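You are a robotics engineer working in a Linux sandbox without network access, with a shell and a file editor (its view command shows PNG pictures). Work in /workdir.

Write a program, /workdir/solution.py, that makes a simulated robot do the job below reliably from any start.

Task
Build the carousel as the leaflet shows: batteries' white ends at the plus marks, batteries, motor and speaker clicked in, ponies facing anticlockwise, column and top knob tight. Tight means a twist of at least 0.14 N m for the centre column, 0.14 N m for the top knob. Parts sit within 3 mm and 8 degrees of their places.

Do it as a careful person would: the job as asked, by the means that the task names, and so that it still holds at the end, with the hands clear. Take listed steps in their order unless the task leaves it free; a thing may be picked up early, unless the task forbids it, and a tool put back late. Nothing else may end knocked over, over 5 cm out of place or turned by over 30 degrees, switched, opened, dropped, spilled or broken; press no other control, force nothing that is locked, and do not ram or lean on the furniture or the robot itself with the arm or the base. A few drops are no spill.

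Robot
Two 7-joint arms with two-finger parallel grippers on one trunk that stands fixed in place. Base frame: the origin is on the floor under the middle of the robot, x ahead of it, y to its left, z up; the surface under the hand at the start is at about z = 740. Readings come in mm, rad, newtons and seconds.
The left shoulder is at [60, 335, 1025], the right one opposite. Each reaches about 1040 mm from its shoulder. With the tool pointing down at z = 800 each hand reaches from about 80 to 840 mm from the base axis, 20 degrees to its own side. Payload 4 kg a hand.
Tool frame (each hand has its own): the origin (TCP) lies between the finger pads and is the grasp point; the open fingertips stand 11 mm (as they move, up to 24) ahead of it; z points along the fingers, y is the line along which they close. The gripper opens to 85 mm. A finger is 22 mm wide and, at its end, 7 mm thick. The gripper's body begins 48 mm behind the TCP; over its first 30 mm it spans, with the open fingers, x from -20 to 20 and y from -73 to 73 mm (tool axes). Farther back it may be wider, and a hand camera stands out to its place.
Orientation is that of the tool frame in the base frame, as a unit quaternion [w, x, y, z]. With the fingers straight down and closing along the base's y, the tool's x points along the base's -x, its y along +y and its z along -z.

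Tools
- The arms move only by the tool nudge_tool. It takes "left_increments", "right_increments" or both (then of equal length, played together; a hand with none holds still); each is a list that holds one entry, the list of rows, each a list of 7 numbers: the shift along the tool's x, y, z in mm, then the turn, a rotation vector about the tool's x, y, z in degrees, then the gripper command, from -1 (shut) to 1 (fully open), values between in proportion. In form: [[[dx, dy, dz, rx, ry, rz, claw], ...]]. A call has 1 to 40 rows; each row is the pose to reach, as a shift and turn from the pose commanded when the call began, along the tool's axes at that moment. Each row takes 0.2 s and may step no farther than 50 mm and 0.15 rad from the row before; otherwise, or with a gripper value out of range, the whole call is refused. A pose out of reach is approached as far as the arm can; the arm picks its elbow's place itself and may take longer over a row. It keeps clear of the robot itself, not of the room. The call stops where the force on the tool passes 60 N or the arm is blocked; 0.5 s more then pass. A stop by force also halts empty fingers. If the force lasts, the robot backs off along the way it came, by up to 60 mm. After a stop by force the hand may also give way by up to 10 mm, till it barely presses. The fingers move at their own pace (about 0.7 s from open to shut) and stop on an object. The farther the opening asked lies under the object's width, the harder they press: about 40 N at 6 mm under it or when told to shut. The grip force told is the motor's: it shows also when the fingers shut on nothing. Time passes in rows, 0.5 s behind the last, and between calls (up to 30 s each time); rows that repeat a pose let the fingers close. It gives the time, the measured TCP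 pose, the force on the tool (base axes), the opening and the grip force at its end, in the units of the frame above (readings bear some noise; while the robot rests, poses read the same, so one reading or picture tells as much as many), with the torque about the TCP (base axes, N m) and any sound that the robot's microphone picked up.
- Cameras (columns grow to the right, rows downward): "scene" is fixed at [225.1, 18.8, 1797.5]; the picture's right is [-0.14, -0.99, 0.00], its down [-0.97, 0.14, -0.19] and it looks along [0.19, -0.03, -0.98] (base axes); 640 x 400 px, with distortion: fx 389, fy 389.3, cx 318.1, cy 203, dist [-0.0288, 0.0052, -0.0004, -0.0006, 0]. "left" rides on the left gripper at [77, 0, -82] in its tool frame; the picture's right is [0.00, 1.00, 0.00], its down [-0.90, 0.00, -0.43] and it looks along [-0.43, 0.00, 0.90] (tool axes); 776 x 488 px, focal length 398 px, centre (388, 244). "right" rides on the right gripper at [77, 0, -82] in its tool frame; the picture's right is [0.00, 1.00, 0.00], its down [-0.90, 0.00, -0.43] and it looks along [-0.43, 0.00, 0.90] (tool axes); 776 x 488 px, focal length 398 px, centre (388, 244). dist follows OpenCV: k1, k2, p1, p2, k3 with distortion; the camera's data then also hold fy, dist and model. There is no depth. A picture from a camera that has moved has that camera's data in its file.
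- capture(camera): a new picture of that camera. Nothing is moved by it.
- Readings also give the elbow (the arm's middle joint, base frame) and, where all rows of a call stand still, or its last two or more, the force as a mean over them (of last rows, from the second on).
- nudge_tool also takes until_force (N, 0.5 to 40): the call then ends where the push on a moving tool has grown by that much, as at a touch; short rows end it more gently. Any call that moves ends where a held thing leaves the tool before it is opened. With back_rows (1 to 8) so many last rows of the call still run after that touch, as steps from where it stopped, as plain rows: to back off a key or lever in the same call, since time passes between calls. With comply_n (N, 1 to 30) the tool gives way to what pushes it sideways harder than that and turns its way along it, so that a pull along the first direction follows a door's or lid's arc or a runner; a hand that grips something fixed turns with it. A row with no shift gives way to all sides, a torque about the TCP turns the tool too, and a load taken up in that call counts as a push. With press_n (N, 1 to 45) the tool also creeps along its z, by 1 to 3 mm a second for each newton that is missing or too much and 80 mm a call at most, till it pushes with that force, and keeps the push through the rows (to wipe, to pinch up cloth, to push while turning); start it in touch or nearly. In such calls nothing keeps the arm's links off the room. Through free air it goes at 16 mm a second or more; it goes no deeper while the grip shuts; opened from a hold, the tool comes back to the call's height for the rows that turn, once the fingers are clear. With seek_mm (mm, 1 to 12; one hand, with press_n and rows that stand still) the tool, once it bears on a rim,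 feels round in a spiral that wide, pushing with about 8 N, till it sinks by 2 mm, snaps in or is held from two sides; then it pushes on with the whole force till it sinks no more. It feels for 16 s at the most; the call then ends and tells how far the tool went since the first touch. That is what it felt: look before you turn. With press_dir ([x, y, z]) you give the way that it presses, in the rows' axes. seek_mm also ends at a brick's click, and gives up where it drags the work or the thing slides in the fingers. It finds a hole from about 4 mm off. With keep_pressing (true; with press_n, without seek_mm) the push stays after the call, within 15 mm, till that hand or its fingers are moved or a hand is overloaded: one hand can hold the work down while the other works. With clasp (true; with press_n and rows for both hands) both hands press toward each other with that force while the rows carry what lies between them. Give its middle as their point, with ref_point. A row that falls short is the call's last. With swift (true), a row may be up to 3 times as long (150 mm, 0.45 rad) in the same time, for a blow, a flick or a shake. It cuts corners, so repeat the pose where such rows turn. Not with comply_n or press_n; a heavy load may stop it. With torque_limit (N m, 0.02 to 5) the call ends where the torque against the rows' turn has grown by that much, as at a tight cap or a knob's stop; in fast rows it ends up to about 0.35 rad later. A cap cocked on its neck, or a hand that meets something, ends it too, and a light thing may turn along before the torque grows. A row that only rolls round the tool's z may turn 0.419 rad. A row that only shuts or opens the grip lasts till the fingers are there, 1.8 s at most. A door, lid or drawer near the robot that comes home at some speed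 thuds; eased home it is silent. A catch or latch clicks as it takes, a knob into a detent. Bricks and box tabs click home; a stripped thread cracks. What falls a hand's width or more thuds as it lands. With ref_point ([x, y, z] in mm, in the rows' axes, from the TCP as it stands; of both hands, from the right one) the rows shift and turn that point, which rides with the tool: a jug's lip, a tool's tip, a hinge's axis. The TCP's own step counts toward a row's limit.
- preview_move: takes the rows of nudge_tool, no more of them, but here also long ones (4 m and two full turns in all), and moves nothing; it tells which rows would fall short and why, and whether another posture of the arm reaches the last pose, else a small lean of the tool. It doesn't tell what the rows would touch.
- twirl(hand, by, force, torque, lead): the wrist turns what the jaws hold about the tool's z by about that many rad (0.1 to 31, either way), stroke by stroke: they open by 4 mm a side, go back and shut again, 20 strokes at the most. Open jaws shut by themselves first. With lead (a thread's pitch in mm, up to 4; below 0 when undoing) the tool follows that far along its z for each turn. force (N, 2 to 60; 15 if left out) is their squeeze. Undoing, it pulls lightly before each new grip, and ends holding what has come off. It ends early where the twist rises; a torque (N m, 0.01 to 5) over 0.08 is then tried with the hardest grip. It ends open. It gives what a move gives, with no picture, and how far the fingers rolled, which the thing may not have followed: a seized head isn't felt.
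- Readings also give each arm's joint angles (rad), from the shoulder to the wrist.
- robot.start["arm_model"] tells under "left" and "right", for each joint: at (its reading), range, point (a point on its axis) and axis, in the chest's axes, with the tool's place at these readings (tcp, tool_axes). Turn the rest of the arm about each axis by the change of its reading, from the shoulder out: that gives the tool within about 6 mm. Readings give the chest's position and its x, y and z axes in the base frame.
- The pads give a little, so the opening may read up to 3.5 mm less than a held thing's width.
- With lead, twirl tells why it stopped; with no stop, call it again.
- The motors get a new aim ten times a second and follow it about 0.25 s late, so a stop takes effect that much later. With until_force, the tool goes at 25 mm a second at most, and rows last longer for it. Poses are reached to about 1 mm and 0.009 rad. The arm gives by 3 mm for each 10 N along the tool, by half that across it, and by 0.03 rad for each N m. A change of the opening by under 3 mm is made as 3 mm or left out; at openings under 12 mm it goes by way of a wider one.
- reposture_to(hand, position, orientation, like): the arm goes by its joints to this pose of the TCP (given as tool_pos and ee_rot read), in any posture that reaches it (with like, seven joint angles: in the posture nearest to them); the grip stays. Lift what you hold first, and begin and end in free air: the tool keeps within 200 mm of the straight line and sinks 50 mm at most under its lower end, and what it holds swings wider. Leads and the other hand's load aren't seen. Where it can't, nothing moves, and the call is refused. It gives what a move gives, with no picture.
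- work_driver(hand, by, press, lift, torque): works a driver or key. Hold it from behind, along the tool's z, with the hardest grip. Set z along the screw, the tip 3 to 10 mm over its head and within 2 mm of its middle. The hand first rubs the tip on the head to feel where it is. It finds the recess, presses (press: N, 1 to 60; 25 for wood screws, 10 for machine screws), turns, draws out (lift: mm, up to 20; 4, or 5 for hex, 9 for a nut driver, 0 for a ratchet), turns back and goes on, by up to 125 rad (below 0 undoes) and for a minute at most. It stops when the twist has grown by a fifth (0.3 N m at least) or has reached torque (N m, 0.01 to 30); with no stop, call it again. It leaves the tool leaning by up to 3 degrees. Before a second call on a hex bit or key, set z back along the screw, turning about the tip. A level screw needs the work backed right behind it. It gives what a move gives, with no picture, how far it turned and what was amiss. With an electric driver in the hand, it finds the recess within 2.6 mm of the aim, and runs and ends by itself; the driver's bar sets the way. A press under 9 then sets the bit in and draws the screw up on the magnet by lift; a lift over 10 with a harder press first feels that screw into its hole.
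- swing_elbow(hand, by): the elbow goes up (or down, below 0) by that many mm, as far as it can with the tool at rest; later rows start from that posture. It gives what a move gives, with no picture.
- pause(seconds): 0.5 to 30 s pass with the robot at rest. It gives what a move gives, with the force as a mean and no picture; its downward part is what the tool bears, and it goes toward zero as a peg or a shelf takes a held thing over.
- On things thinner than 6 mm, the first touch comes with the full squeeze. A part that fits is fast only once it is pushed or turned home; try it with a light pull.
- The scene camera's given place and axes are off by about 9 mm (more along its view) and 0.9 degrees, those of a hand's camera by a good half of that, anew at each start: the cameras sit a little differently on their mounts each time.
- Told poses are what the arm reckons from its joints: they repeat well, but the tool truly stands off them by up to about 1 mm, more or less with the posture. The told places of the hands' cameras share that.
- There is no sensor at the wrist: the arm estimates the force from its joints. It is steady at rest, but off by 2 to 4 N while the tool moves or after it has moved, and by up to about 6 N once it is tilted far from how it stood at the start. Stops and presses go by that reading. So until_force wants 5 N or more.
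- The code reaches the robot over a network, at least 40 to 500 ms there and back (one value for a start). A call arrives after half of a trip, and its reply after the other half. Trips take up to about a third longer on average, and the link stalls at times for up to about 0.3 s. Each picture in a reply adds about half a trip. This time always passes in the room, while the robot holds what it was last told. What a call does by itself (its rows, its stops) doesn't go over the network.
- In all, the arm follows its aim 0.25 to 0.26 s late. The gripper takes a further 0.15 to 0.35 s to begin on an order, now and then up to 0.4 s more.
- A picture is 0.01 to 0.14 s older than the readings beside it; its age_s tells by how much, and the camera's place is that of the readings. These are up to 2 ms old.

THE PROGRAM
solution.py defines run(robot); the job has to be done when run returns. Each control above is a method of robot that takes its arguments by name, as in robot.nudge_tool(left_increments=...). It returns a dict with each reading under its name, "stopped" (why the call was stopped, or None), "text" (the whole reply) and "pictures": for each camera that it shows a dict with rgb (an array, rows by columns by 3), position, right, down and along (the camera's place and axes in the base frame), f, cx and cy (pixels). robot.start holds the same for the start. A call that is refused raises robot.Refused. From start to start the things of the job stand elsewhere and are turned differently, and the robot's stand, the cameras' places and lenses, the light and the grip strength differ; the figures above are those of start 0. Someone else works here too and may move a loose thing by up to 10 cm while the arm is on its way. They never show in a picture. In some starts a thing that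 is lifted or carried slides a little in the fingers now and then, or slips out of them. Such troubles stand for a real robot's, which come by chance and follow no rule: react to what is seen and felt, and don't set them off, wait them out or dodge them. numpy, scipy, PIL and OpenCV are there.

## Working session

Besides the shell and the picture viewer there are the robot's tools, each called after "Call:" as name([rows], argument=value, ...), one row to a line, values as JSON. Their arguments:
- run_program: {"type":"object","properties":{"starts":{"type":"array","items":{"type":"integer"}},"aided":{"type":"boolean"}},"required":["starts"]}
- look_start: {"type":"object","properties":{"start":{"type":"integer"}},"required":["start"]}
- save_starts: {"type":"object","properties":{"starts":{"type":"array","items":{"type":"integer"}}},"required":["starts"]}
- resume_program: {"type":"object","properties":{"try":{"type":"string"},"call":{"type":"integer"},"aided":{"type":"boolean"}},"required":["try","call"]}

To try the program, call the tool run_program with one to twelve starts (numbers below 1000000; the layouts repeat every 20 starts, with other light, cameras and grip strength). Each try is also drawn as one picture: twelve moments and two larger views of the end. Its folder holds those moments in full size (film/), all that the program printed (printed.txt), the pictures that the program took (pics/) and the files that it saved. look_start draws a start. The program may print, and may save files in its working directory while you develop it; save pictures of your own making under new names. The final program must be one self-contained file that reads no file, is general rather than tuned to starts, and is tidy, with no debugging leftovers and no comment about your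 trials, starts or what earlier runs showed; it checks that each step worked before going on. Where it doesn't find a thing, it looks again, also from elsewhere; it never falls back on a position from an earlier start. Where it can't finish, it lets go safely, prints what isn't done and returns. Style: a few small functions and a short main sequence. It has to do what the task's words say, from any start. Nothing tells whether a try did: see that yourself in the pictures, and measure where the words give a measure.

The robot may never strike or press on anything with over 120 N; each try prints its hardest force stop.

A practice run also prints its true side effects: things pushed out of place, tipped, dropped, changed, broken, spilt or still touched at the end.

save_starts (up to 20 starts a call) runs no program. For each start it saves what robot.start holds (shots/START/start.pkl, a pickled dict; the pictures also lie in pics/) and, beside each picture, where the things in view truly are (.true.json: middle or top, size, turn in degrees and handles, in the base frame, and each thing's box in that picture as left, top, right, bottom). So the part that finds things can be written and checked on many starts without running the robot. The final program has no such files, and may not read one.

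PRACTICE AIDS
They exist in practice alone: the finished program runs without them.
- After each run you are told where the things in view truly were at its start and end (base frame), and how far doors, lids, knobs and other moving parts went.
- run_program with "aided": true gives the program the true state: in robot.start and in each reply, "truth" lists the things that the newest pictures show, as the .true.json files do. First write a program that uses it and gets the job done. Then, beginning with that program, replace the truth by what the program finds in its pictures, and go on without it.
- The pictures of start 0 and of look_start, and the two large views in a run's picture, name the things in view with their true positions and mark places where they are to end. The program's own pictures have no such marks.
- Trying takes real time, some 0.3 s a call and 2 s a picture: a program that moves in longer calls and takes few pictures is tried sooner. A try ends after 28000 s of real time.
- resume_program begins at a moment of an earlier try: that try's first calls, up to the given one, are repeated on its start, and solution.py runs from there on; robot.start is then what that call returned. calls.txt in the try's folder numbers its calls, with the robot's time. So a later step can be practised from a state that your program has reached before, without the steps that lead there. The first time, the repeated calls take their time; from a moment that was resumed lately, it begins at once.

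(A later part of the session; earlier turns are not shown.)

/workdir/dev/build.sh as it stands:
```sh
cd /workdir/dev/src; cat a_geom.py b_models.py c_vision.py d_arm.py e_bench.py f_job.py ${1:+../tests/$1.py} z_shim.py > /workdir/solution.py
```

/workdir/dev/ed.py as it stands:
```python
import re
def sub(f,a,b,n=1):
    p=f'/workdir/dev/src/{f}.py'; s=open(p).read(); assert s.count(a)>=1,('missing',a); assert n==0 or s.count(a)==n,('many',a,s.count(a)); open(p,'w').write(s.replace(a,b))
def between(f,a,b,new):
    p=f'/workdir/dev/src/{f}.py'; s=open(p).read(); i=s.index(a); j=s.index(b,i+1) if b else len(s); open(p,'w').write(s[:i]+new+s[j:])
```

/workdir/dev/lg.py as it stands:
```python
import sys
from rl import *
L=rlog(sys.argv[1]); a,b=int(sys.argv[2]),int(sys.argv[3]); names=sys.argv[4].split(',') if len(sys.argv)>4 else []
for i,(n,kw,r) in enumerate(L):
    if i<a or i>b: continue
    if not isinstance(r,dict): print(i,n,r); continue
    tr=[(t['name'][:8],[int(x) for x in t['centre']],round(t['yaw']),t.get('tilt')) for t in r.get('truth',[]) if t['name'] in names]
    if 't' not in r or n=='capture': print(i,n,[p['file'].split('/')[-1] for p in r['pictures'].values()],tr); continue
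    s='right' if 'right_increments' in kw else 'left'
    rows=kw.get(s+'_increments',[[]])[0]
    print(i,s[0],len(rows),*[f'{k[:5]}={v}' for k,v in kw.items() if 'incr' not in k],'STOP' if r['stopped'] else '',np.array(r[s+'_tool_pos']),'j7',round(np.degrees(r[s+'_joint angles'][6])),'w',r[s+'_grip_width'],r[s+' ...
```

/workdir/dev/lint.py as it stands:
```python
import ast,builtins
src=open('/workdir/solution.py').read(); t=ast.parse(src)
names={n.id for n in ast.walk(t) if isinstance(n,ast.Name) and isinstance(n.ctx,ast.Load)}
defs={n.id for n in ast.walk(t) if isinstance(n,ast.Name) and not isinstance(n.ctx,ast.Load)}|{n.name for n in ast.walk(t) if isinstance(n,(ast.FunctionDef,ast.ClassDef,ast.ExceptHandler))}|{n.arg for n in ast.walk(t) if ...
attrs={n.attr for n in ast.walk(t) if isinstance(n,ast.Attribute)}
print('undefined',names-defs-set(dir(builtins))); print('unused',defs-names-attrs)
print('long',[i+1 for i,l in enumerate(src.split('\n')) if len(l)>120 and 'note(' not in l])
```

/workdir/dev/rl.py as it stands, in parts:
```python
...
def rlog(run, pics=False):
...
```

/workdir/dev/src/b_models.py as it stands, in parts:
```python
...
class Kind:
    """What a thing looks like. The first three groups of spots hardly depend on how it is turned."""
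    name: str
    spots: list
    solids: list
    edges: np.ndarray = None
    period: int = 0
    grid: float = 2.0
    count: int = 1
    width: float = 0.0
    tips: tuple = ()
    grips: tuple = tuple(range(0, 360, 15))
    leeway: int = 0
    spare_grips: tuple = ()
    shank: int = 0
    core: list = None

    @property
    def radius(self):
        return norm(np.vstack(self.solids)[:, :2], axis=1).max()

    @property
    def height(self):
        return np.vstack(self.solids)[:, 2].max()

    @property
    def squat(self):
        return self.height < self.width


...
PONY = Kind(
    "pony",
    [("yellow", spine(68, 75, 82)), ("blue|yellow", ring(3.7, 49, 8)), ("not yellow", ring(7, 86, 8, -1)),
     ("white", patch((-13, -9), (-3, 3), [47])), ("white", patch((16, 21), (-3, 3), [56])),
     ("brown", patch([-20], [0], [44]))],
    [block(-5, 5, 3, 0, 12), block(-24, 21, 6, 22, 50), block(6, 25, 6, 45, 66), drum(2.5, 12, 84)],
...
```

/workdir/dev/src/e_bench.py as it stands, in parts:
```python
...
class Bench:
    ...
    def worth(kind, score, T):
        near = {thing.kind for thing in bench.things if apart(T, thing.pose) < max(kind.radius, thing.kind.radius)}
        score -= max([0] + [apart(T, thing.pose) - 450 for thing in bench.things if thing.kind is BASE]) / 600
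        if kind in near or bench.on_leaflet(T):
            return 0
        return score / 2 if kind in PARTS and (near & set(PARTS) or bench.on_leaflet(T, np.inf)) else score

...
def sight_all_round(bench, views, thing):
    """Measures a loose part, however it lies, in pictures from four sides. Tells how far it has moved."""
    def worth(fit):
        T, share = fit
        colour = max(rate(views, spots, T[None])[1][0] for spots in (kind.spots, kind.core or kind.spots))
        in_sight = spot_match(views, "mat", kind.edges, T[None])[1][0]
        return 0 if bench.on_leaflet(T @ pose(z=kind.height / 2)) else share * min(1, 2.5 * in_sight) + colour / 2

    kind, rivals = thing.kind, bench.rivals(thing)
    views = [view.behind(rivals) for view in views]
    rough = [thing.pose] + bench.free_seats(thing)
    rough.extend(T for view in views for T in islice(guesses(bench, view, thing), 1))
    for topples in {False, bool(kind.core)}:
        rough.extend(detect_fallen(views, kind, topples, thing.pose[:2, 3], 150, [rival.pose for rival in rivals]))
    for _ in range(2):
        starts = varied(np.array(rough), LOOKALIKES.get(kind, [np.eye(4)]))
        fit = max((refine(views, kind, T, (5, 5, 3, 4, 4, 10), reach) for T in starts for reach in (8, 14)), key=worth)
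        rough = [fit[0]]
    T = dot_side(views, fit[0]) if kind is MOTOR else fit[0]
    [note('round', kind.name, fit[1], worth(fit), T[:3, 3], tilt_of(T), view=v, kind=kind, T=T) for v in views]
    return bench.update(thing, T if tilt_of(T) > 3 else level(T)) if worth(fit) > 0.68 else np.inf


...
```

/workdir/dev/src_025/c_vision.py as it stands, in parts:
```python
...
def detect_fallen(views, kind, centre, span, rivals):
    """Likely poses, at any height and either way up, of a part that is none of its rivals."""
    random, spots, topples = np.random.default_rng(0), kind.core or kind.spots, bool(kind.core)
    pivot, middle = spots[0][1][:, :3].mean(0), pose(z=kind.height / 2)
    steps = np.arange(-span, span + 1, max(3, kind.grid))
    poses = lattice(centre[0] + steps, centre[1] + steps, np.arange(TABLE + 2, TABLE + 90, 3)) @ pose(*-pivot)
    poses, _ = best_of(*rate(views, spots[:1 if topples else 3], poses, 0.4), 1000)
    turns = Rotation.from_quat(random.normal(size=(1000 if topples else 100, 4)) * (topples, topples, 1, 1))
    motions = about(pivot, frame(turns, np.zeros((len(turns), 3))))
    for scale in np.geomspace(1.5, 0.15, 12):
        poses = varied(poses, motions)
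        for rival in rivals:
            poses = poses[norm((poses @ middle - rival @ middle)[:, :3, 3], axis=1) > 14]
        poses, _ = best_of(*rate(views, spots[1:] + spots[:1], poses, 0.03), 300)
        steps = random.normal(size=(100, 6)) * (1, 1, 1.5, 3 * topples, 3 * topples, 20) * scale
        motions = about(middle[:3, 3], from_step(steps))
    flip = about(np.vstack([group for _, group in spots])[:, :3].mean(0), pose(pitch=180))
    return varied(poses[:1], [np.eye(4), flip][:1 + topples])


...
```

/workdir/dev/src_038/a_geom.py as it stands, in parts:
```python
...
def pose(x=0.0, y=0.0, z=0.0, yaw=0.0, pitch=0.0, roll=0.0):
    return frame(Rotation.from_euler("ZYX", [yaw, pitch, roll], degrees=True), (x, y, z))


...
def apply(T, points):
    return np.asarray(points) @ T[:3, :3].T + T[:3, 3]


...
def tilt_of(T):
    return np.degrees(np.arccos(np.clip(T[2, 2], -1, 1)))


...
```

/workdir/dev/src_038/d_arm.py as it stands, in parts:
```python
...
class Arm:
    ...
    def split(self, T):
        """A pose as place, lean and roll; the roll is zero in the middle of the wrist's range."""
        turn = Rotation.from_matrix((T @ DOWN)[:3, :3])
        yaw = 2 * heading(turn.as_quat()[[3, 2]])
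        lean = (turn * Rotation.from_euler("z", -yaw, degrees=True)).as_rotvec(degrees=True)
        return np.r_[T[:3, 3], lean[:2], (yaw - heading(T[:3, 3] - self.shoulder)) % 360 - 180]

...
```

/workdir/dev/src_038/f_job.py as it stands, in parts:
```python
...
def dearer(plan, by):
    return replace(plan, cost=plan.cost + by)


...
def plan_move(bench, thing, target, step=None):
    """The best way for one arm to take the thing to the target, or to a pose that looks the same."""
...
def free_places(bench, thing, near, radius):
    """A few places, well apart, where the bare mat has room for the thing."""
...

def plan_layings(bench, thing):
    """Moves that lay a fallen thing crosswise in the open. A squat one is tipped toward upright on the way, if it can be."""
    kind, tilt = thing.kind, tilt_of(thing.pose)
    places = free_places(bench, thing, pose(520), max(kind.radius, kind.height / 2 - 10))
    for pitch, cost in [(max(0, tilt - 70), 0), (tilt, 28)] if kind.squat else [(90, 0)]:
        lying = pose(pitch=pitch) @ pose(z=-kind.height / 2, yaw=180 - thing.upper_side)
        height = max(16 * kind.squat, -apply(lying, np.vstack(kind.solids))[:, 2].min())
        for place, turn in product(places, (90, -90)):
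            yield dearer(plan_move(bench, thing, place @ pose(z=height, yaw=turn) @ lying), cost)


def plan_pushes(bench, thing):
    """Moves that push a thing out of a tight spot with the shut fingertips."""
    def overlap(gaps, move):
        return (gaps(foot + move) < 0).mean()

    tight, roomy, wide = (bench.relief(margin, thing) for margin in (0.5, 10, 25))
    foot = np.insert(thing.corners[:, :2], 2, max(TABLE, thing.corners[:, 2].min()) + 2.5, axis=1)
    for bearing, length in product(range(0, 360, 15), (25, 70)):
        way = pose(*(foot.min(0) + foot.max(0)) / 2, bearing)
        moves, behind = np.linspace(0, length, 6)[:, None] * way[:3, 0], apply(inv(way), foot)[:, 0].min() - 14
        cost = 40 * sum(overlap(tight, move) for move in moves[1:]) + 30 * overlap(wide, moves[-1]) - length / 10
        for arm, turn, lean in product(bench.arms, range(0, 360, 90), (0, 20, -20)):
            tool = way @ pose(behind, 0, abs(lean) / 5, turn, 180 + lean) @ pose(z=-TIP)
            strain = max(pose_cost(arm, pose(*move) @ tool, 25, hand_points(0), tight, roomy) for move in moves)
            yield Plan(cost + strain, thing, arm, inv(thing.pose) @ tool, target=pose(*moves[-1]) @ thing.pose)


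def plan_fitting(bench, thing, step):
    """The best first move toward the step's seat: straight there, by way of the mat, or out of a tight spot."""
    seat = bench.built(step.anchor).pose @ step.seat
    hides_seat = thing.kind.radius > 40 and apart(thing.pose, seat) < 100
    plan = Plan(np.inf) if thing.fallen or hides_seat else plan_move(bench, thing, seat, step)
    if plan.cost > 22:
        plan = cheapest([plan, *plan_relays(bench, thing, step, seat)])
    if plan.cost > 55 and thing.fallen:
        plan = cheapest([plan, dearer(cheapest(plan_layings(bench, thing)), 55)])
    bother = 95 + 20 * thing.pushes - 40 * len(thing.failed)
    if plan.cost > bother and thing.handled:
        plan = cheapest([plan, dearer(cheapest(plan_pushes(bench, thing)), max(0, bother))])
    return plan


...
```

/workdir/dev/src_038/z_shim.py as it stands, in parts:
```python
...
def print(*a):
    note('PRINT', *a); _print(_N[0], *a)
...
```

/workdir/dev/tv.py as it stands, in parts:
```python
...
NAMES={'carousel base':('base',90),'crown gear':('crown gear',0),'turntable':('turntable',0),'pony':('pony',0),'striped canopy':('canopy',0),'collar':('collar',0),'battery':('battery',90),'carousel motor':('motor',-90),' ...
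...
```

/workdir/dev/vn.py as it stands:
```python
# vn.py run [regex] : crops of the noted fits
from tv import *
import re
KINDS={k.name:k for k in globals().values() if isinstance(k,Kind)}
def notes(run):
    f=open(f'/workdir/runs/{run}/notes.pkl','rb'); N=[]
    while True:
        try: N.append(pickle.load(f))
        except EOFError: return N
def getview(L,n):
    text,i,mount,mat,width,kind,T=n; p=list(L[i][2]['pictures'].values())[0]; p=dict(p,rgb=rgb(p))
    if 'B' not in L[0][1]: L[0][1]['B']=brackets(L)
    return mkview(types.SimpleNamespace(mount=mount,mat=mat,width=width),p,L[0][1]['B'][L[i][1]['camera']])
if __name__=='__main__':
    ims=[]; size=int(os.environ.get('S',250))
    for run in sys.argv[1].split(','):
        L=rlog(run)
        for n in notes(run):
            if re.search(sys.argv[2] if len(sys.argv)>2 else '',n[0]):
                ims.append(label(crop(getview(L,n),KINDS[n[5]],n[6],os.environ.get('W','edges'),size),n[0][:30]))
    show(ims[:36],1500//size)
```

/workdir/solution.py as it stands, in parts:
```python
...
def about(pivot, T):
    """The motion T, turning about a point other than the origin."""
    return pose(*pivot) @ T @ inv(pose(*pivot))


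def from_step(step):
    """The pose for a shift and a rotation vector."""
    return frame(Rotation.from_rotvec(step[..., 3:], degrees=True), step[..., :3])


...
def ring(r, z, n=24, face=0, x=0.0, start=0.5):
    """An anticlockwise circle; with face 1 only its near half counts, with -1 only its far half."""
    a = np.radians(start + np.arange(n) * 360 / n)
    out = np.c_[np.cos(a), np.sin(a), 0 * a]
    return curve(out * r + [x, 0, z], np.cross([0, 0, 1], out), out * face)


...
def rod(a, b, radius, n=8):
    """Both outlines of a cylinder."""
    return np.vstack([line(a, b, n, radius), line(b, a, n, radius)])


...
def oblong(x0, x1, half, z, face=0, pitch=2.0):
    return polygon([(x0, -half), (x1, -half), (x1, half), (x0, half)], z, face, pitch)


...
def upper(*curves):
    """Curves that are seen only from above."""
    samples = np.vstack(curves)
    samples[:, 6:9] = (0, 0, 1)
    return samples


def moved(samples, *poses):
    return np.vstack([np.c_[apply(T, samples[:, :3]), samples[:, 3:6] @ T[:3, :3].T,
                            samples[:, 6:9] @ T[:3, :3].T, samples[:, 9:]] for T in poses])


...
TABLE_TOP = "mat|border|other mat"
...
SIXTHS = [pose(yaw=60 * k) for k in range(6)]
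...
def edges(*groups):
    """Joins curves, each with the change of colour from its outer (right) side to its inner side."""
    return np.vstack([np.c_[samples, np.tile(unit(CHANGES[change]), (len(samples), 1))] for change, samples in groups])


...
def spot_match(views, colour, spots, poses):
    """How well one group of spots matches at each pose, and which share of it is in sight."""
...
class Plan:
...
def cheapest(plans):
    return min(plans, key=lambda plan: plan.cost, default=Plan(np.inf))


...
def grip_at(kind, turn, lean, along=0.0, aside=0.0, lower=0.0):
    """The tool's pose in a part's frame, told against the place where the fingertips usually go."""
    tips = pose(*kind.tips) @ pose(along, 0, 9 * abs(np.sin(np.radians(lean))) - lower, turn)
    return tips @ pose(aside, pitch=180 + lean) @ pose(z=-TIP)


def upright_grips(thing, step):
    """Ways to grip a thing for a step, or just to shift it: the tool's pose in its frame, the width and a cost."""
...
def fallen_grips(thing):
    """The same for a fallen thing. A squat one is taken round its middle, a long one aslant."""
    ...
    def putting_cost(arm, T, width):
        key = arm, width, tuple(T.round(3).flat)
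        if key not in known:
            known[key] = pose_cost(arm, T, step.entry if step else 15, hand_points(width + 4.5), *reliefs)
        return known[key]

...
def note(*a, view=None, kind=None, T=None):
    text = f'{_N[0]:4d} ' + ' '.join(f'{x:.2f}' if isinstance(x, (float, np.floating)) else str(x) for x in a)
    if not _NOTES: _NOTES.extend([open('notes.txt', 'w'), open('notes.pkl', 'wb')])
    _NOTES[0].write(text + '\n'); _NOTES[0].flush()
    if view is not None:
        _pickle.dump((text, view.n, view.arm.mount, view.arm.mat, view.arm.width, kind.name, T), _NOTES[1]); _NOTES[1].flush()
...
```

```bash
cd /workdir/dev && cat > rw.py <<'EOF'
from vn import *
import glob
for d in sorted(glob.glob('/workdir/runs/03[1-8]*')):
    run=d.split('/')[-1]
    try: L=rlog(run); N=notes(run)
    except Exception as e: continue
    by={}
    for n in N:
        if n[0].split()[1]=='round': by.setdefault(n[0],[]).append(n)
    for text,ns in by.items():
        kind=KINDS[ns[0][5]]; w=float(re.findall(r'[\d.]+',text)[2])
        tr=[t for n in ns for t in L[n[1]][2].get('truth',[]) if NAMES.get(t['name'],[0])[0]==kind.name]
        d=min([norm(apply(ns[0][6],(0,0,kind.height/2))-t['centre']) for t in tr] or [999])
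        if w<0.85 or d>9: print(run,text[:90],'miss %.0f'%d)
EOF
python rw.py
```

```text
031_start61  336 round centre column 0.64 0.86 [ 478.53 -392.95  746.61] 80.38 miss 11
031_start61  967 round canopy 0.07 0.29 [619.73  10.83 722.48] 5.31 miss 117
031_start62  649 round pony 0.25 0.29 [669.11 -41.84 742.16] 2.56 miss 35
031_start62  672 round pony 0.64 0.80 [524.5   79.22 750.22] 73.68 miss 3
031_start62  681 round pony 0.31 0.33 [691.57 -74.53 735.85] 7.90 miss 49
031_start62  745 round pony 0.38 0.43 [745.   -93.55 748.02] 48.57 miss 121
031_start63  167 round motor 0.21 0.37 [299.6  111.06 762.78] 2.73 miss 181
031_start63  177 round motor 0.29 0.29 [ 442.31 -107.62  736.22] 3.62 miss 114
031_start63  244 round motor 0.29 0.33 [311.9  328.3  751.36] 8.85 miss 348
031_start63  252 round motor 0.20 0.31 [296.17 318.34 743.43] 1.60 miss 347
031_start63  319 round motor 0.27 0.36 [357.99 264.06 748.94] 0.84 miss 273
031_start63  327 round motor 0.29 0.35 [359.33 266.11 749.61] 3.28 miss 274
031_start63  394 round motor 0.19 0.23 [320.59 202.68 740.55] 2.36 miss 234
031_start63  402 round motor 0.22 0.31 [319.28 200.72 743.53] 2.42 miss 233
031_start63  469 round motor 0.23 0.26 [380.61 173.38 741.05] 1.98 miss 180
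031_start64  143 round motor 0.15 0.15 [634.75 148.46 738.83] 1.92 miss 75
031_start64  153 round motor 0.16 0.16 [633.17 150.71 743.34] 1.82 miss 76
031_start64  525 round pony 0.26 0.27 [630.45 124.9  748.27] 0.90 miss 28
031_start64  547 round pony 0.27 0.31 [627.97 122.23 744.63] 2.48 miss 31
031_start64 1048 round pony 0.55 0.75 [597.97 121.58 787.23] 94.29 miss 0
031_start67  483 round pony 0.24 0.27 [548.07 155.91 742.75] 2.78 miss 35
031_start67  648 round pony 0.51 0.75 [ 479.06 -144.16  745.61] 88.53 miss 1
031_start67  730 round pony 0.55 0.74 [527.46 167.7  801.9 ] 55.07 miss 2
031_start67  824 round pony 0.53 0.80 [529.36 174.86 804.31] 63.50 miss 1
031_start67 1113 round top knob 0.76 1.23 [ 494.5  -131.31  741.71] 2.20 miss 999
031_start67 1124 round top knob 0.78 1.23 [ 494.74 -132.54  741.69] 0.97 miss 999
032_start40  516 round pony 0.60 0.80 [457.76  10.01 750.24] 74.34 miss 2
032_start40  871 round top knob 0.66 0.91 [ 439.28 -204.22  743.47] 16.41 miss 999
032_start40  881 round top knob 0.87 1.31 [ 439.51 -203.1   744.04] 15.09 miss 999
032_start62  250 round motor 0.20 0.22 [ 430.   -232.7   779.55] 4.10 miss 114
032_start62  260 round motor 0.25 0.36 [ 422.24 -188.41  795.32] 2.22 miss 103
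032_start62  327 round motor 0.31 0.36 [450.02 148.13 741.91] 1.85 miss 309
032_start62  335 round motor 0.30 0.38 [449.19 153.28 749.65] 0.90 miss 314
032_start62  401 round motor 0.32 0.37 [504.1  155.37 748.56] 5.86 miss 312
032_start62  409 round motor 0.34 0.39 [452.81 298.89 751.23] 6.25 miss 459
032_start62  476 round motor 0.34 0.42 [503.33 231.02 749.8 ] 2.85 miss 387
032_start62  484 round motor 0.27 0.33 [492.75 282.73 746.84] 0.97 miss 439
032_start62  550 round motor 0.33 0.35 [451.41 300.58 746.74] 3.31 miss 459
032_start64   79 round battery 0.67 0.82 [539.77  79.65 740.23] 0.68 miss 0
032_start67  122 round speaker 0.18 0.33 [437.98 245.78 775.65] 3.75 miss 151
032_start67  132 round speaker 0.24 0.36 [439.95 244.36 778.13] 1.55 miss 149
032_start67  171 round speaker 0.10 0.32 [295.11 265.98 751.3 ] 1.66 miss 231
032_start67  179 round speaker 0.38 0.38 [503.77  96.71 741.25] 4.39 miss 49
032_start67  242 round speaker 0.05 0.25 [263.58  13.38 793.69] 1.08 miss 215
032_start67  250 round speaker 0.32 0.32 [501.73  87.35 741.56] 18.67 miss 50
032_start67  315 round speaker 0.08 0.30 [288.51 140.94 750.22] 1.24 miss 172
032_start67  323 round speaker 0.06 0.28 [300.56  66.28 756.4 ] 5.07 miss 159
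032_start67  386 round speaker 0.05 0.27 [296.12 319.35 752.26] 2.86 miss 272
032_start67  408 round motor 0.26 0.34 [677.95 136.78 812.95] 3.50 miss 171
032_start67  418 round motor 0.22 0.27 [704.01 -21.36 799.75] 0.77 miss 158
032_start67  484 round motor 0.26 0.32 [467.03 339.43 738.91] 2.36 miss 326
032_start67  492 round motor 0.25 0.31 [432.65 451.52 805.66] 4.68 miss 448
032_start67  556 round motor 0.25 0.25 [597.96  86.4  743.13] 2.11 miss 67
032_start67  564 round motor 0.21 0.32 [ 234.59 -104.99  809.19] 1.03 miss 361
032_start67  631 round motor 0.21 0.27 [449.37 351.51 745.89] 4.95 miss 344
032_start67  639 round motor 0.22 0.27 [395.08 288.1  753.34] 3.71 miss 311
032_start67  705 round motor 0.28 0.34 [444.13 262.83 748.74] 2.93 miss 264
032_start71  174 round motor 0.22 0.22 [560.85 -65.49 742.96] 2.58 miss 30
032_start71  185 round motor 0.21 0.22 [ 552.4  -178.57  744.29] 5.78 miss 91
032_start71  249 round motor 0.58 0.58 [558.67 -62.37 745.64] 1.36 miss 31
032_start71  257 round motor 0.41 0.41 [554.77 -60.68 744.74] 0.44 miss 31
032_start71  322 round motor 0.08 0.15 [ 254.28 -240.55  742.87] 1.03 miss 325
032_start71  330 round motor 0.09 0.21 [ 303.56 -391.08  803.86] 0.41 miss 389
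032_start71  394 round motor 0.25 0.33 [387.46 126.42 752.9 ] 4.28 miss 264
032_start71  402 round motor 0.30 0.34 [403.98 277.05 744.43] 1.29 miss 390
032_start71  468 round motor 0.38 0.38 [554.88 -63.93 741.81] 6.68 miss 28
032_start71  973 round pony 0.43 0.51 [347.49  45.82 752.69] 76.53 miss 2
032_start71  984 round pony 0.61 0.79 [347.72  45.83 749.33] 74.14 miss 1
032_start71  992 round pony 0.59 0.76 [347.46  45.95 749.97] 74.42 miss 1
032_start71 1015 round pony 0.51 0.72 [583.77  78.6  749.8 ] 74.08 miss 2
032_start71 1183 round collar 0.42 0.64 [ 507.49 -349.31  737.2 ] 8.48 miss 12
032_start71 1194 round collar 0.41 0.64 [ 505.51 -349.5   746.41] 2.66 miss 6
032_start71 1232 round collar 0.46 0.67 [ 505.04 -348.38  743.3 ] 3.96 miss 6
032_start71 1240 round collar 0.54 0.75 [ 506.65 -346.46  741.77] 4.04 miss 6
032_start71 1254 round collar 0.36 0.61 [ 499.78 -341.63  748.37] 6.17 miss 6
032_start71 1265 round collar 0.45 0.64 [ 500.57 -350.37  744.77] 4.29 miss 3
032_start71 1329 round collar 0.42 0.70 [ 500.1  -350.33  748.65] 9.70 miss 5
032_start71 1337 round collar 0.49 0.71 [ 500.44 -347.12  745.05] 24.34 miss 2
032_start71 1345 round collar 0.45 0.73 [ 500.38 -351.38  749.32] 2.44 miss 5
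032_start71 1361 round collar 0.42 0.69 [ 500.55 -351.25  748.74] 4.61 miss 5
032_start71 1375 round collar 0.40 0.66 [ 499.99 -355.22  748.9 ] 1.12 miss 5
032_start71 1386 round collar 0.41 0.68 [ 499.93 -354.87  748.86] 5.16 miss 5
032_start71 1400 round collar 0.42 0.59 [ 487.67 -263.64  744.33] 6.41 miss 3
032_start71 1411 round collar 0.46 0.65 [ 487.58 -264.69  745.12] 3.27 miss 3
034_start67   31 round speaker 0.55 0.79 [456.38 105.46 752.03] 90.32 miss 2
034_start67   41 round speaker 0.51 0.75 [456.16 105.69 752.02] 90.98 miss 2
034_start67   63 round speaker 0.54 0.78 [460.23 166.77 751.01] 89.87 miss 3
034_start67   73 round speaker 0.55 0.79 [460.17 166.74 751.03] 90.31 miss 3
036_start71   41 round motor 0.77 1.06 [544.01 -96.81 762.74] 110.59 miss 9
036_start71  110 round motor 0.78 1.07 [544.27 -96.92 762.55] 109.40 miss 9
036_start71  276 round motor 0.76 1.04 [542.5  -98.27 761.9 ] 109.49 miss 9
036_start71  296 round motor 0.81 1.11 [542.37 -98.2  762.06] 110.83 miss 9
038_start74  390 round pony 0.75 0.83 [533.42 197.43 744.19] 7.55 miss 2
038_start74  398 round pony 0.75 0.80 [529.49 197.89 744.19] 8.30 miss 2
038_start74  429 round pony 0.74 0.76 [659.76  24.32 772.87] 0.20 miss 55
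038_start74  474 round pony 0.65 0.81 [501.2   47.24 750.1 ] 74.58 miss 0
038_start74  494 round pony 0.47 0.61 [565.18 139.9  748.45] 73.27 miss 0
038_start74  506 round pony 0.50 0.53 [679.66  82.81 821.81] 35.67 miss 45
038_start74  563 round pony 0.53 0.56 [678.9   84.12 822.51] 36.35 miss 46
038_start74  629 round pony 0.27 0.31 [604.78 163.37 736.01] 3.26 miss 19
038_start74  637 round pony 0.65 0.80 [564.65 139.11 749.92] 74.92 miss 1
038_start74  645 round pony 0.67 0.83 [564.77 139.32 749.96] 74.69 miss 0
038_start74  668 round pony 0.53 0.71 [487.69 117.88 749.76] 73.96 miss 1
038_start74  676 round pony 0.58 0.78 [487.82 117.89 750.1 ] 74.78 miss 1
038_start74  854 round top knob 0.80 1.27 [480.79  79.96 741.06] 0.88 miss 999
038_start74  862 round top knob 0.84 1.31 [480.62  79.91 740.92] 0.75 miss 999
038_start76  375 round top knob 0.81 1.27 [481.5  -78.57 740.95] 0.91 miss 999
038_start76  384 round top knob 0.76 1.22 [481.22 -77.72 740.93] 0.60 miss 999
```

```bash
cd /workdir/dev && cat > /tmp/e2.py <<'EOF'
from ed import *
sub('e_bench','worth(fit) > 0.68','worth(fit) > 0.6')
sub('e_bench','''    @property
    def corners(self):''','''    @property
    def on_nose(self):
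        """A pony that has not fallen on its side. Stood up from there, it would topple again."""
        return self.kind is PONY and self.fallen and abs(self.pose[2, 0]) > abs(self.pose[2, 1])

    @property
    def corners(self):''')
between('f_job','def plan_layings','def plan_pushes','''def plan_layings(bench, thing):
    """Moves that lay a fallen thing crosswise in the open, a pony rolled toward its side, a squat part tipped upright."""
    kind, tilt = thing.kind, tilt_of(thing.pose)
    places = free_places(bench, thing, pose(520), max(kind.radius, kind.height / 2 - 10))
    pitches = [(max(0, tilt - 70), 0), (tilt, 28)] if kind.squat else [(80 if thing.on_nose else 90, 0)]
    for (pitch, cost), roll in product(pitches, (40, -40) if thing.on_nose else [0]):
        lying = pose(pitch=pitch) @ pose(z=-kind.height / 2, yaw=180 - thing.upper_side + roll)
        height = max(16 * kind.squat, -apply(lying, np.vstack(kind.solids))[:, 2].min())
        for place, turn in product(places, (90, -90)):
            yield dearer(plan_move(bench, thing, place @ pose(z=height, yaw=turn) @ lying), cost)


''')
sub('f_job','    if plan.cost > 22:\n','    if plan.cost > 22 and not thing.on_nose:\n')
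EOF
PYTHONPATH=. python /tmp/e2.py && sh build.sh && cat mkr.py; grep -l "plan pony.*False" /workdir/runs/0{2[0-9],30,38}*/notes.txt
```

```text
# mkr.py run call step [nsteps]: build that resumes a step after a drop, with the bench set up from the logged truth
from vn import *
import subprocess
run,c,si=sys.argv[1],int(sys.argv[2]),int(sys.argv[3]); L=rlog(run); s=L[0][2]
subprocess.run(['sh','/workdir/dev/build.sh'])
mounts={L[n[1]][1]['camera']:n[2].tolist() for n in notes(run)}
for side,st in re.findall(r'calib (\w+) \w+ \[(.*?)\]',open(f'/workdir/runs/{run}/notes.txt').read()): mounts.setdefault(side,from_step(np.array(st.split(),float)).tolist())
def last(name):
    for k in range(c+8,0,-1):
        ts=[t for t in L[k][2].get('truth',[]) if NAMES.get(t['name'],[0])[0]==name] if isinstance(L[k][2],dict) else []
        if ts: return max(ts,key=lambda t:t['tilt'])
anch={n:tpose(last(n))[1].tolist() for n in ('base','turntable','canopy')}
me=last(STEPS[si].kind.name)['centre']
am={k:{'point':np.array(v['point']).tolist()} for k,v in s['arm_model'].items() if k in('left','right')}
open('/workdir/solution.py','a').write(f'''
EXTRA={{'arm_model':{am!r},'chest position':{list(map(float,s['chest position']))!r}}}
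def _run(robot):
    robot.start.update(EXTRA); bench=Bench(robot); A={anch!r}
    for a in bench.arms: a.mount=np.array({mounts!r}[a.side]); a.opening=max(13,a.width)
    bench.things=[Thing(BASE,np.array(A['base']),True)]; bench.home=bench.things[0].pose
    for st in STEPS[:{si}]:
        T=bench.built(st.anchor).pose@st.seat
        if st.kind is TURNTABLE: T=nearest_turn(TURNTABLE,pose(*T[:3,3],yaw_of(np.array(A['turntable']))),T)
        bench.things.append(Thing(st.kind,T,True))
    kind=STEPS[{si}].kind
    bench.things.append(Thing(kind,pose(*{me!r})@pose(z=-kind.height/2),handled=True))
    survey(bench,PARTS+FIXTURES)
    try:
        for st in STEPS[{si}:{si}+{int((sys.argv[4:] or [1])[0])}]: persist(bench,fit_part,st)
        print('step done')
    except Failure as f: print('FAILED',f)
''')
/workdir/runs/026_start12/notes.txt
/workdir/runs/038_start74/notes.txt
```

```bash
cd /workdir/dev && grep -n "on_nose" src/*.py | cut -c1-150; python mkr.py 038_start74 351 10 && tail -18 /workdir/solution.py | cut -c1-220; sed -n 348,354p /workdir/runs/038_start74/calls.txt | cut -c1-160
```

```text
src/e_bench.py:29:    def on_nose(self):
src/f_job.py:126:    pitches = [(max(0, tilt - 70), 0), (tilt, 28)] if kind.squat else [(80 if thing.on_nose else 90, 0)]
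src/f_job.py:127:    for (pitch, cost), roll in product(pitches, (40, -40) if thing.on_nose else [0]):
src/f_job.py:156:    if plan.cost > 22 and not thing.on_nose:
    except Trouble as e: print('TROUBLE', e)

EXTRA={'arm_model':{'left': {'point': [[60.0, 330.0, -128.4], [57.6, 334.8, 0.0], [138.5, 382.7, 188.3], [219.5, 419.8, 379.0], [392.7, 306.1, 355.1], [482.0, 250.8, 341.7], [482.0, 250.8, 174.3]]}, 'right': {'point': [[
def _run(robot):
    robot.start.update(EXTRA); bench=Bench(robot); A={'base': [[0.9986295347545738, 0.052335956242943835, 0.0, 664.0], [-0.052335956242943835, 0.9986295347545738, -0.0, 76.0], [-0.0, 0.0, 0.9999999999999999, 740.0], [0.0
    for a in bench.arms: a.mount=np.array({'left': [[0.9999975490864956, -0.0022139295806640974, 1.8352486227363564e-05, 0.6708195779215742], [0.002213777378513618, 0.9999791237149555, 0.006070529135778098, 0.84275687527
    bench.things=[Thing(BASE,np.array(A['base']),True)]; bench.home=bench.things[0].pose
    for st in STEPS[:10]:
        T=bench.built(st.anchor).pose@st.seat
        if st.kind is TURNTABLE: T=nearest_turn(TURNTABLE,pose(*T[:3,3],yaw_of(np.array(A['turntable']))),T)
        bench.things.append(Thing(st.kind,T,True))
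    kind=STEPS[10].kind
    bench.things.append(Thing(kind,pose(*[519.0, 238.0, 784.0])@pose(z=-kind.height/2),handled=True))
    survey(bench,PARTS+FIXTURES)
    try:
        for st in STEPS[10:10+1]: persist(bench,fit_part,st)
        print('step done')
    except Failure as f: print('FAILED',f)
348 941.8 s nudge_tool
349 943.3 s nudge_tool
350 944.7 s nudge_tool
351 945.6 s nudge_tool
352 947.1 s nudge_tool
353 948.4 s nudge_tool
354 953.9 s nudge_tool
```

Call:
resume_program(try="038_start74", call=351, aided=true)

```text
start 74: the program ran to its end; ended at 1363 s after 140 calls; force stops 0; side effects: none; picture: runs/039_start74/film.png
truly, at the start (base frame, mm): carousel base middle [694.0, 55.0, 768.0], turned -92.0 degrees; crown gear middle [606.0, -397.0, 748.0], turned 132.0 degrees; turntable middle [709.0, 265.0, 748.0], turned -106.0 degrees; pony middle [445.0, 308.0, 787.0], turned -73.0 degrees; pony middle [465.0, 245.0, 787.0], turned -73.0 degrees; pony middle [484.0, 182.0, 787.0], turned -73.0 degrees; pony middle [493.0, 323.0, 787.0], turned -73.0 degrees; pony middle [513.0, 260.0, 787.0], turned -73.0 degrees; pony middle [532.0, 197.0, 787.0], turned -73.0 degrees; striped canopy middle [656.0, -193.0, 760.0], turned 176.0 degrees; collar middle [786.0, -328.0, 744.0], turned 64.0 degrees; battery middle [454.0, -170.0, 747.0], turned -82.0 degrees; battery middle [465.0, -231.0, 747.0], turned 90.0 degrees; carousel motor middle [430.0, -42.0, 747.0], turned 163.0 degrees; speaker middle [524.0, 54.0, 746.0], turned 167.0 degrees; centre column middle [704.0, -337.0, 801.0], turned -114.0 degrees
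truly, at the end (base frame, mm): carousel base middle [664.0, 76.0, 768.0], turned -93.0 degrees; turntable middle [664.0, 76.0, 778.0], turned -153.0 degrees; pony middle [666.0, 130.0, 816.0], turned 178.0 degrees; pony middle [464.0, 245.0, 787.0], turned -73.0 degrees; pony middle [709.0, 48.0, 816.0], turned 57.0 degrees; pony middle [616.0, 51.0, 816.0], turned -62.0 degrees; pony middle [533.0, 192.0, 787.0], turned -73.0 degrees; striped canopy middle [656.0, -193.0, 760.0], turned 176.0 degrees; collar middle [786.0, -328.0, 744.0], turned 64.0 degrees; centre column middle [664.0, 76.0, 847.0], turned -83.0 degrees; top knob middle [541.0, -263.0, 755.0], turned -150.0 degrees; cell rest middle [507.0, -95.0, 745.0], turned -90.0 degrees; pony stand middle [488.0, 253.0, 747.0], turned -73.0 degrees; leaflet middle [956.0, -24.0, 873.0], turned -89.0 degrees; bridge plate middle [597.0, -595.0, 746.0], turned -93.0 degrees; winch case middle [697.0, -590.0, 763.0], turned -88.0 degrees
140 step done
```

```bash
cd /workdir/dev && ./nt 039_start74 0 140 | grep -v found; python lg.py 039_start74 135 140 pony | grep capture
```

```text
 0 > stopped in row 1 (left hand): the held thing left the tool
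 21 missing ['pony']
 47 missing []
 56 round pony 0.67 0.94 [510.92 264.81 751.79] 41.62
 56 plan pony left 68.23 False 5 [524. 222. 834. -3. -1. -60.] [507. -46. 787. 39. -30. -30.]
 64 round pony 0.68 0.99 [510.9 264.73 751.72] 41.69
 68 gripped pony 4.80 25.4
 86 round pony 0.61 0.91 [504.41 40.81 744.9 ] 88.98
 86 plan pony right 32.61 False 5 [518. -47. 769. 34. 5. 67.] [442. -25. 829. 13. 53. -53.]
 96 round pony 0.62 0.96 [504.46 40.76 744.13] 87.99
 100 gripped pony 4.80 25.0
 117 round pony 0.57 0.94 [423.15 -21.77 738.77] 0.73
 117 plan pony left 0.09 True 5 [423. -22. 831. 0. 0. 28.] [616. 51. 866. -0. 0. 54.]
 126 round pony 0.67 1.03 [423.02 -21.6 738.87] 0.02
 130 gripped pony 4.80 24.8
 135 insert pony (0, 0) [ 0.26 -0.71 -0.11] False z 33.90
 140 PRINT step done

140 capture ['543_left.png'] [('pony', [666, 130, 816], 178, 0), ('pony', [464, 245, 787], -73, 0), ('pony', [709, 48, 816], 57, 0), ('pony', [712, 101, 816], 118, 0), ('pony', [616, 51, 816], -62, 0), ('pony', [533, 192, 787], -73, 8)]
```

```bash
cd /workdir/dev && ls /workdir/runs | grep "03[12]" ; ./nt 032_start62 670 700; python mkr.py 032_start62 682 6 && echo built
```

```text
031_start61
031_start62
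031_start63
031_start64
031_start67
031_start71
032_start40
032_start61
032_start62
032_start64
032_start67
032_start71
 671 gripped centre column 21.20 27.5
 672 TESTDROP centre column
 676 PRINT Trouble: the arm fell short of its goal.
 677 > stopped in row 6 (right hand): the held thing left the tool
 677 PRINT Trouble: the centre column slipped out of the fingers.
 687 round centre column 0.73 0.98 [612.78 -85.01 790.54] 0.07
 687 plan centre column right 0.00 True 21 [613. -85. 877. -0. 0. 3.] [613. -85. 872. -0. 0. 4.]
 698 round centre column 0.69 0.92 [612.98 -84.93 790.47] 0.13

built
```

```bash
cd /workdir/dev && ./nt 032_start62 700 760; python lg.py 032_start62 671 684
```

```text
 703 gripped centre column 21.20 27.5
 710 PRINT Trouble: the turntable is not where it was.
 711 PRINT Trouble: the arm fell short of its goal.
 712 > stops so far: 1
 712 > stopped in row 6 (right hand): the arm was blocked
 712 PRINT Trouble: the arm was stopped: stopped in row 6 (right hand): the arm was blocked
 713 > stops so far: 1
 713 PRINT Trouble: the arm fell short of its goal.
 714 > stops so far: 1
 714 PRINT Trouble: the arm fell short of its goal.
 715 > stops so far: 2
 715 > stopped in row 5 (right hand): the arm was blocked
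 715 PRINT Trouble: the arm was stopped: stopped in row 5 (right hand): the arm was blocked
 716 > stops so far: 2
 716 PRINT Trouble: the arm fell short of its goal.
 716 PRINT STEP FAILED 9 tries did not work
 716 PRINT Giving up, as 9 tries did not work. Not done: centre column, pony, pony, pony, pony, pony, pony, canopy, collar, top knob.
 717 > stops so far: 2
 717 PRINT Trouble: the arm fell short of its goal.
 718 > stops so far: 3
 718 > stopped in row 5 (right hand): the arm was blocked
 718 PRINT Trouble: the arm was stopped: stopped in row 5 (right hand): the arm was blocked
 719 > stops so far: 3
 719 PRINT Trouble: the arm fell short of its goal.
 720 > stops so far: 4
 720 > stopped in row 5 (right hand): the arm was blocked
 720 PRINT Trouble: the arm was stopped: stopped in row 5 (right hand): the arm was blocked
 721 > stops so far: 4
 721 PRINT Trouble: the arm fell short of its goal.
 722 > stops so far: 4
 722 PRINT Trouble: the arm fell short of its goal.
 723 > stops so far: 5
 723 > stopped in row 5 (right hand): the arm was blocked
 723 PRINT Trouble: the arm was stopped: stopped in row 5 (right hand): the arm was blocked
 724 > stops so far: 5
 724 PRINT Trouble: the arm fell short of its goal.
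 725 > stops so far: 5
 725 PRINT Trouble: the arm fell short of its goal.
 725 PRINT STEP FAILED 9 tries did not work
 726 > stops so far: 6
 726 > stopped in row 5 (right hand): the arm was blocked
 726 PRINT Trouble: the arm was stopped: stopped in row 5 (right hand): the arm was blocked
 727 > stops so far: 6
 727 PRINT Trouble: the arm fell short of its goal.
 728 > stops so far: 6
 728 PRINT Trouble: the arm fell short of its goal.
 729 > stops so far: 7, the hardest at 62 N
 729 > stopped in row 4 (right hand): the force on the tool passed its limit at 62 N (the readings are from after the stop)
 729 PRINT Trouble: the arm was stopped: stopped in row 4 (right hand): the force on the tool passed its limit at 62 N (the readings are from after the stop)
 730 > stops so far: 7, the hardest at 62 N
 730 PRINT Trouble: the arm fell short of its goal.
 731 > stops so far: 7, the hardest at 62 N
 731 PRINT Trouble: the arm fell short of its goal.
 732 > stops so far: 8, the hardest at 63 N
 732 > stopped in row 4 (right hand): the force on the tool passed its limit at 63 N (the readings are from after the stop)
 732 PRINT Trouble: the arm was stopped: stopped in row 4 (right hand): the force on the tool passed its limit at 63 N (the readings are from after the stop)
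 733 > stops so far: 8, the hardest at 63 N
 733 PRINT Trouble: the arm fell short of its goal.
 734 > stops so far: 8, the hardest at 63 N
 734 PRINT Trouble: the arm fell short of its goal.
 734 PRINT STEP FAILED 9 tries did not work

671 r 1  [ 538.7 -374.1  826.7] j7 27 w 21.2 27.5 F [0.2, 1.5, -0.1] M -0.04
672 r 3  [ 538.6 -373.7  849. ] j7 26 w 21.2 27.6 F [-1.7, 0.1, -1.2] M 0.08
673 r 25  [613.9 -85.  898.3] j7 15 w 29.9 0.1 F [-0.5, 1.5, -0.7] M -0.14
674 r 1  [613.8 -84.9 898.3] j7 15 w 21.5 27.8 F [-0.7, 1.9, -0.8] M -0.18
675 capture ['728_right.png'] []
676 r 3  [613.9 -84.9 898.2] j7 16 w 21.5 28.0 F [-6.5, 0.3, 16.5] M -0.14
677 r 25 STOP [ 536.  -134.2  874.3] j7 19 w 0.0 22.5 F [0.7, 0.5, 0.1] M -0.04
678 r 1  [ 536.  -134.3  873.8] j7 19 w 12.8 0.1 F [1.2, 1.2, -0.4] M -0.03
679 r 3  [ 536.2 -134.   951. ] j7 17 w 12.8 0.0 F [0.8, 0.4, -0.4] M 0.03
680 r 23  [ 531.9 -143.7  889.5] j7 -101 w 80.9 0.1 F [0.6, -0.7, -0.4] M 0.05
681 capture ['734_right.png'] []
682 r 15  [ 545.8 -137.6  890. ] j7 -25 w 80.9 0.1 F [0.4, -0.7, -0.4] M 0.11
683 capture ['736_right.png'] []
684 r 15  [ 539.8 -125.1  889.8] j7 50 w 80.9 0.1 F [0.0, 0.2, 0.1] M 0.05
```

Call:
resume_program(try="032_start62", call=682, aided=true)

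```text
start 62: the program ran to its end; ended at 1900 s after 94 calls; force stops 0; side effects: none; picture: runs/040_start62/film.png
truly, at the start (base frame, mm): carousel base middle [614.0, -86.0, 768.0], turned -92.0 degrees; crown gear middle [482.0, -496.0, 748.0], turned 129.0 degrees; turntable middle [642.0, 117.0, 748.0], turned 18.0 degrees; pony middle [453.0, 282.0, 787.0], turned -88.0 degrees; pony middle [455.0, 216.0, 787.0], turned -88.0 degrees; pony middle [458.0, 150.0, 787.0], turned -88.0 degrees; pony middle [503.0, 284.0, 787.0], turned -88.0 degrees; pony middle [505.0, 218.0, 787.0], turned -88.0 degrees; pony middle [508.0, 152.0, 787.0], turned -88.0 degrees; striped canopy middle [652.0, -278.0, 760.0], turned 175.0 degrees; collar middle [501.0, -415.0, 744.0], turned 83.0 degrees; battery middle [438.0, 69.0, 747.0], turned 85.0 degrees; battery middle [531.0, -287.0, 747.0], turned -13.0 degrees; carousel motor middle [385.0, -185.0, 747.0], turned 13.0 degrees; speaker middle [416.0, -98.0, 746.0], turned 41.0 degrees; centre column middle [539.0, -375.0, 801.0], turned -106.0 degrees
truly, at the end (base frame, mm): carousel base middle [616.0, -86.0, 768.0], turned -99.0 degrees; turntable middle [615.0, -86.0, 778.0], turned 21.0 degrees; pony middle [453.0, 282.0, 787.0], turned -88.0 degrees; pony middle [455.0, 216.0, 787.0], turned -88.0 degrees; pony middle [458.0, 150.0, 787.0], turned -88.0 degrees; pony middle [503.0, 284.0, 787.0], turned -88.0 degrees; pony middle [505.0, 218.0, 787.0], turned -88.0 degrees; pony middle [508.0, 152.0, 787.0], turned -88.0 degrees; striped canopy middle [652.0, -278.0, 760.0], turned 175.0 degrees; collar middle [501.0, -415.0, 744.0], turned 83.0 degrees; carousel motor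 middle [505.0, -156.0, 750.0], turned 152.0 degrees; centre column middle [616.0, -86.0, 847.0], turned -100.0 degrees; top knob middle [531.0, -219.0, 755.0], turned -160.0 degrees; cell rest middle [457.0, -195.0, 745.0], turned -90.0 degrees; leaflet middle [891.0, -82.0, 873.0], turned -91.0 degrees; green plug middle [577.0, 530.0, 747.0], turned -90.0 degrees
94 step done
```

```bash
cd /workdir/dev && cat > final.sh <<'EOF'
cd /workdir/dev/src; cat a_geom.py b_models.py c_vision.py d_arm.py e_bench.py f_job.py | grep -v "^ *\[\?note('" | sed -e :a -e '/^\n*$/{$d;N;ba' -e '}' > /workdir/solution.py
EOF
sh final.sh; python lint.py; awk 'length>120 {print FILENAME": "FNR": "$0}' src/[a-f]*.py | grep -v "note('"; grep -n "note(" /workdir/solution.py; wc /workdir/solution.py
```

```text
undefined set()
unused {'run', '_', '__init__'}
long [302, 320, 336, 356, 367, 628, 658, 1264, 1287, 1296, 1304, 1325, 1584]
src/b_models.py: 212:     edges(("darker", ring(14, 11.5, 40, -1)), ("darker", ring(13.85, 0, 24, 1)), ("darker", upper(ring(10.6, 11.9, 32))),
src/b_models.py: 230:           ("not mat|teal|green|black", patch((0, 7, 14), (-5, 5), (3, 12))), ("not silver", patch([-13], (-5, 5), [7.5]))])
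src/b_models.py: 246:           ("to red", moved(np.vstack([oblong(48.1, 59.9, 7.9, 14, -1, 3), oblong(48.1, 59.9, 7.9, 4.2, 1, 3)]), *SIXTHS))),
src/b_models.py: 266:     edges(("to yellow", np.vstack([ring(2.5, 84, 12, -1), rod((0, 0, 50), (0, 0, 85), 2.5), oblong(-5, 5, 3, 0, 1, 0.8)])),
src/b_models.py: 277:           ("blue", patch([0], (-5, 5), [46])), ("brown", np.vstack([patch([-21], [0], (38, 44)), patch([8], [0], [56])]))])
src/c_vision.py: 183:         motions = about(middle, from_step(random.normal(size=(100, 6)) * (1, 1, 1.5, 3 * topples, 3 * topples, 20) * scale))
src/c_vision.py: 213:     offsets = steps[2:-2][best[1]] + np.clip((before - after) / np.minimum(before - 2 * here + after, -1e-6), -1, 1)[best] / 4
src/f_job.py: 62:         yield grip_at(kind, thing.upper_side + 90 - 90 * side, side * lean, 0, side * raised, lower), kind.width, lower / 8
src/f_job.py: 85:     for arm, (grip, width, cost) in product(bench.arms, fallen_grips(thing) if thing.fallen else upright_grips(thing, step)):
src/f_job.py: 94:             best = cheapest([best, dearer(replace(plan, target=end), putting_cost(plan.arm, end @ plan.grip, plan.width))])
src/f_job.py: 102:     bare = np.max([np.prod(spot_match([view], TABLE_TOP, disc, places), axis=0) for view in bench.views.values()], axis=0)
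src/f_job.py: 123:     """Moves that lay a fallen thing crosswise in the open, a pony rolled toward its side, a squat part tipped upright."""
src/f_job.py: 388:     """Gets a part into a place from which it can go straight to its seat. Returns that plan and the seat on the anchor."""
 1676 10074 78228 /workdir/solution.py
```

```bash
cd /workdir/dev && cat > /tmp/e3.py <<'EOF'
from ed import *
sub('b_models','''    edges(("darker", ring(14, 11.5, 40, -1)), ("darker", ring(13.85, 0, 24, 1)), ("darker", upper(ring(10.6, 11.9, 32))),
          ("lighter",''','''    edges(("darker", np.vstack([ring(14, 11.5, 40, -1), ring(13.85, 0, 24, 1), upper(ring(10.6, 11.9, 32))])),
          ("lighter",''')
sub('b_models','''(3, 12))), ("not silver",''','''(3, 12))),
          ("not silver",''')
sub('b_models','''          ("to red", moved(np.vstack([oblong(48.1, 59.9, 7.9, 14, -1, 3), oblong(48.1, 59.9, 7.9, 4.2, 1, 3)]), *SIXTHS))),''',
'''          ("to red", moved(oblong(48.1, 59.9, 7.9, 14, -1, 3), *SIXTHS)),
          ("to red", moved(oblong(48.1, 59.9, 7.9, 4.2, 1, 3), *SIXTHS))),''')
sub('b_models','''rod((0, 0, 50), (0, 0, 85), 2.5), oblong(-5, 5, 3, 0, 1, 0.8)])),''','''rod((0, 0, 50), (0, 0, 85), 2.5)])),
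          ("to yellow", oblong(-5, 5, 3, 0, 1, 0.8)),''')
sub('b_models','''(-5, 5), [46])), ("brown",''','''(-5, 5), [46])),
          ("brown",''')
sub('c_vision','''        motions = about(middle, from_step(random.normal(size=(100, 6)) * (1, 1, 1.5, 3 * topples, 3 * topples, 20) * scale))
''','''        steps = random.normal(size=(100, 6)) * (1, 1, 1.5, 3 * topples, 3 * topples, 20)
        motions = about(middle, from_step(steps * scale))
''')
sub('c_vision','''    offsets = steps[2:-2][best[1]] + np.clip((before - after) / np.minimum(before - 2 * here + after, -1e-6), -1, 1)[best] / 4
''','''    between = np.clip((before - after) / np.minimum(before - 2 * here + after, -1e-6), -1, 1)
    offsets = steps[2:-2][best[1]] + between[best] / 4
''')
sub('f_job','''        yield grip_at(kind, thing.upper_side + 90 - 90 * side, side * lean, 0, side * raised, lower), kind.width, lower / 8
''','''        turn = thing.upper_side + 90 - 90 * side
        yield grip_at(kind, turn, side * lean, 0, side * raised, lower), kind.width, lower / 8
''')
sub('f_job','''    for arm, (grip, width, cost) in product(bench.arms, fallen_grips(thing) if thing.fallen else upright_grips(thing, step)):
''','''    grips = fallen_grips(thing) if thing.fallen else upright_grips(thing, step)
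    for arm, (grip, width, cost) in product(bench.arms, grips):
''')
sub('f_job','''            best = cheapest([best, dearer(replace(plan, target=end), putting_cost(plan.arm, end @ plan.grip, plan.width))])
''','''            cost = putting_cost(plan.arm, end @ plan.grip, plan.width)
            best = cheapest([best, dearer(replace(plan, target=end), cost)])
''')
sub('f_job','''    bare = np.max([np.prod(spot_match([view], TABLE_TOP, disc, places), axis=0) for view in bench.views.values()], axis=0)
    chosen = []
    for place in sorted(places[bare > 0.85],''','''    bare = [np.prod(spot_match([view], TABLE_TOP, disc, places), axis=0) for view in bench.views.values()]
    chosen = []
    for place in sorted(places[np.max(bare, axis=0) > 0.85],''')
sub('f_job','''"""Moves that lay a fallen thing crosswise in the open, a pony rolled toward its side, a squat part tipped upright."""''',
'''"""Moves that lay a fallen thing crosswise in the open: a pony on its side, a squat part upright if it can be."""''')
sub('f_job','''"""Gets a part into a place from which it can go straight to its seat. Returns that plan and the seat on the anchor."""''',
'''"""Gets a part to where it can go straight to its seat. Returns the plan for that, and the seat on the anchor."""''')
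EOF
PYTHONPATH=. python /tmp/e3.py && sh final.sh && python lint.py && cd /tmp && python -c "
import importlib.util as u
s=u.spec_from_file_location('s','/workdir/solution.py'); m=u.module_from_spec(s)
import sys; sys.modules['s']=m; s.loader.exec_module(m); print(len(m.STEPS))"; tail -5 /workdir/solution.py
```

```text
undefined set()
unused {'__init__', 'run', '_'}
long []
16
    except Failure as failure:
        print(f"Giving up, as {failure}. Not done: {', '.join(step.kind.name for step in to_do)}.")
    for arm in bench.arms:
        with suppress(Failure):
            persist(bench, park, arm)
```

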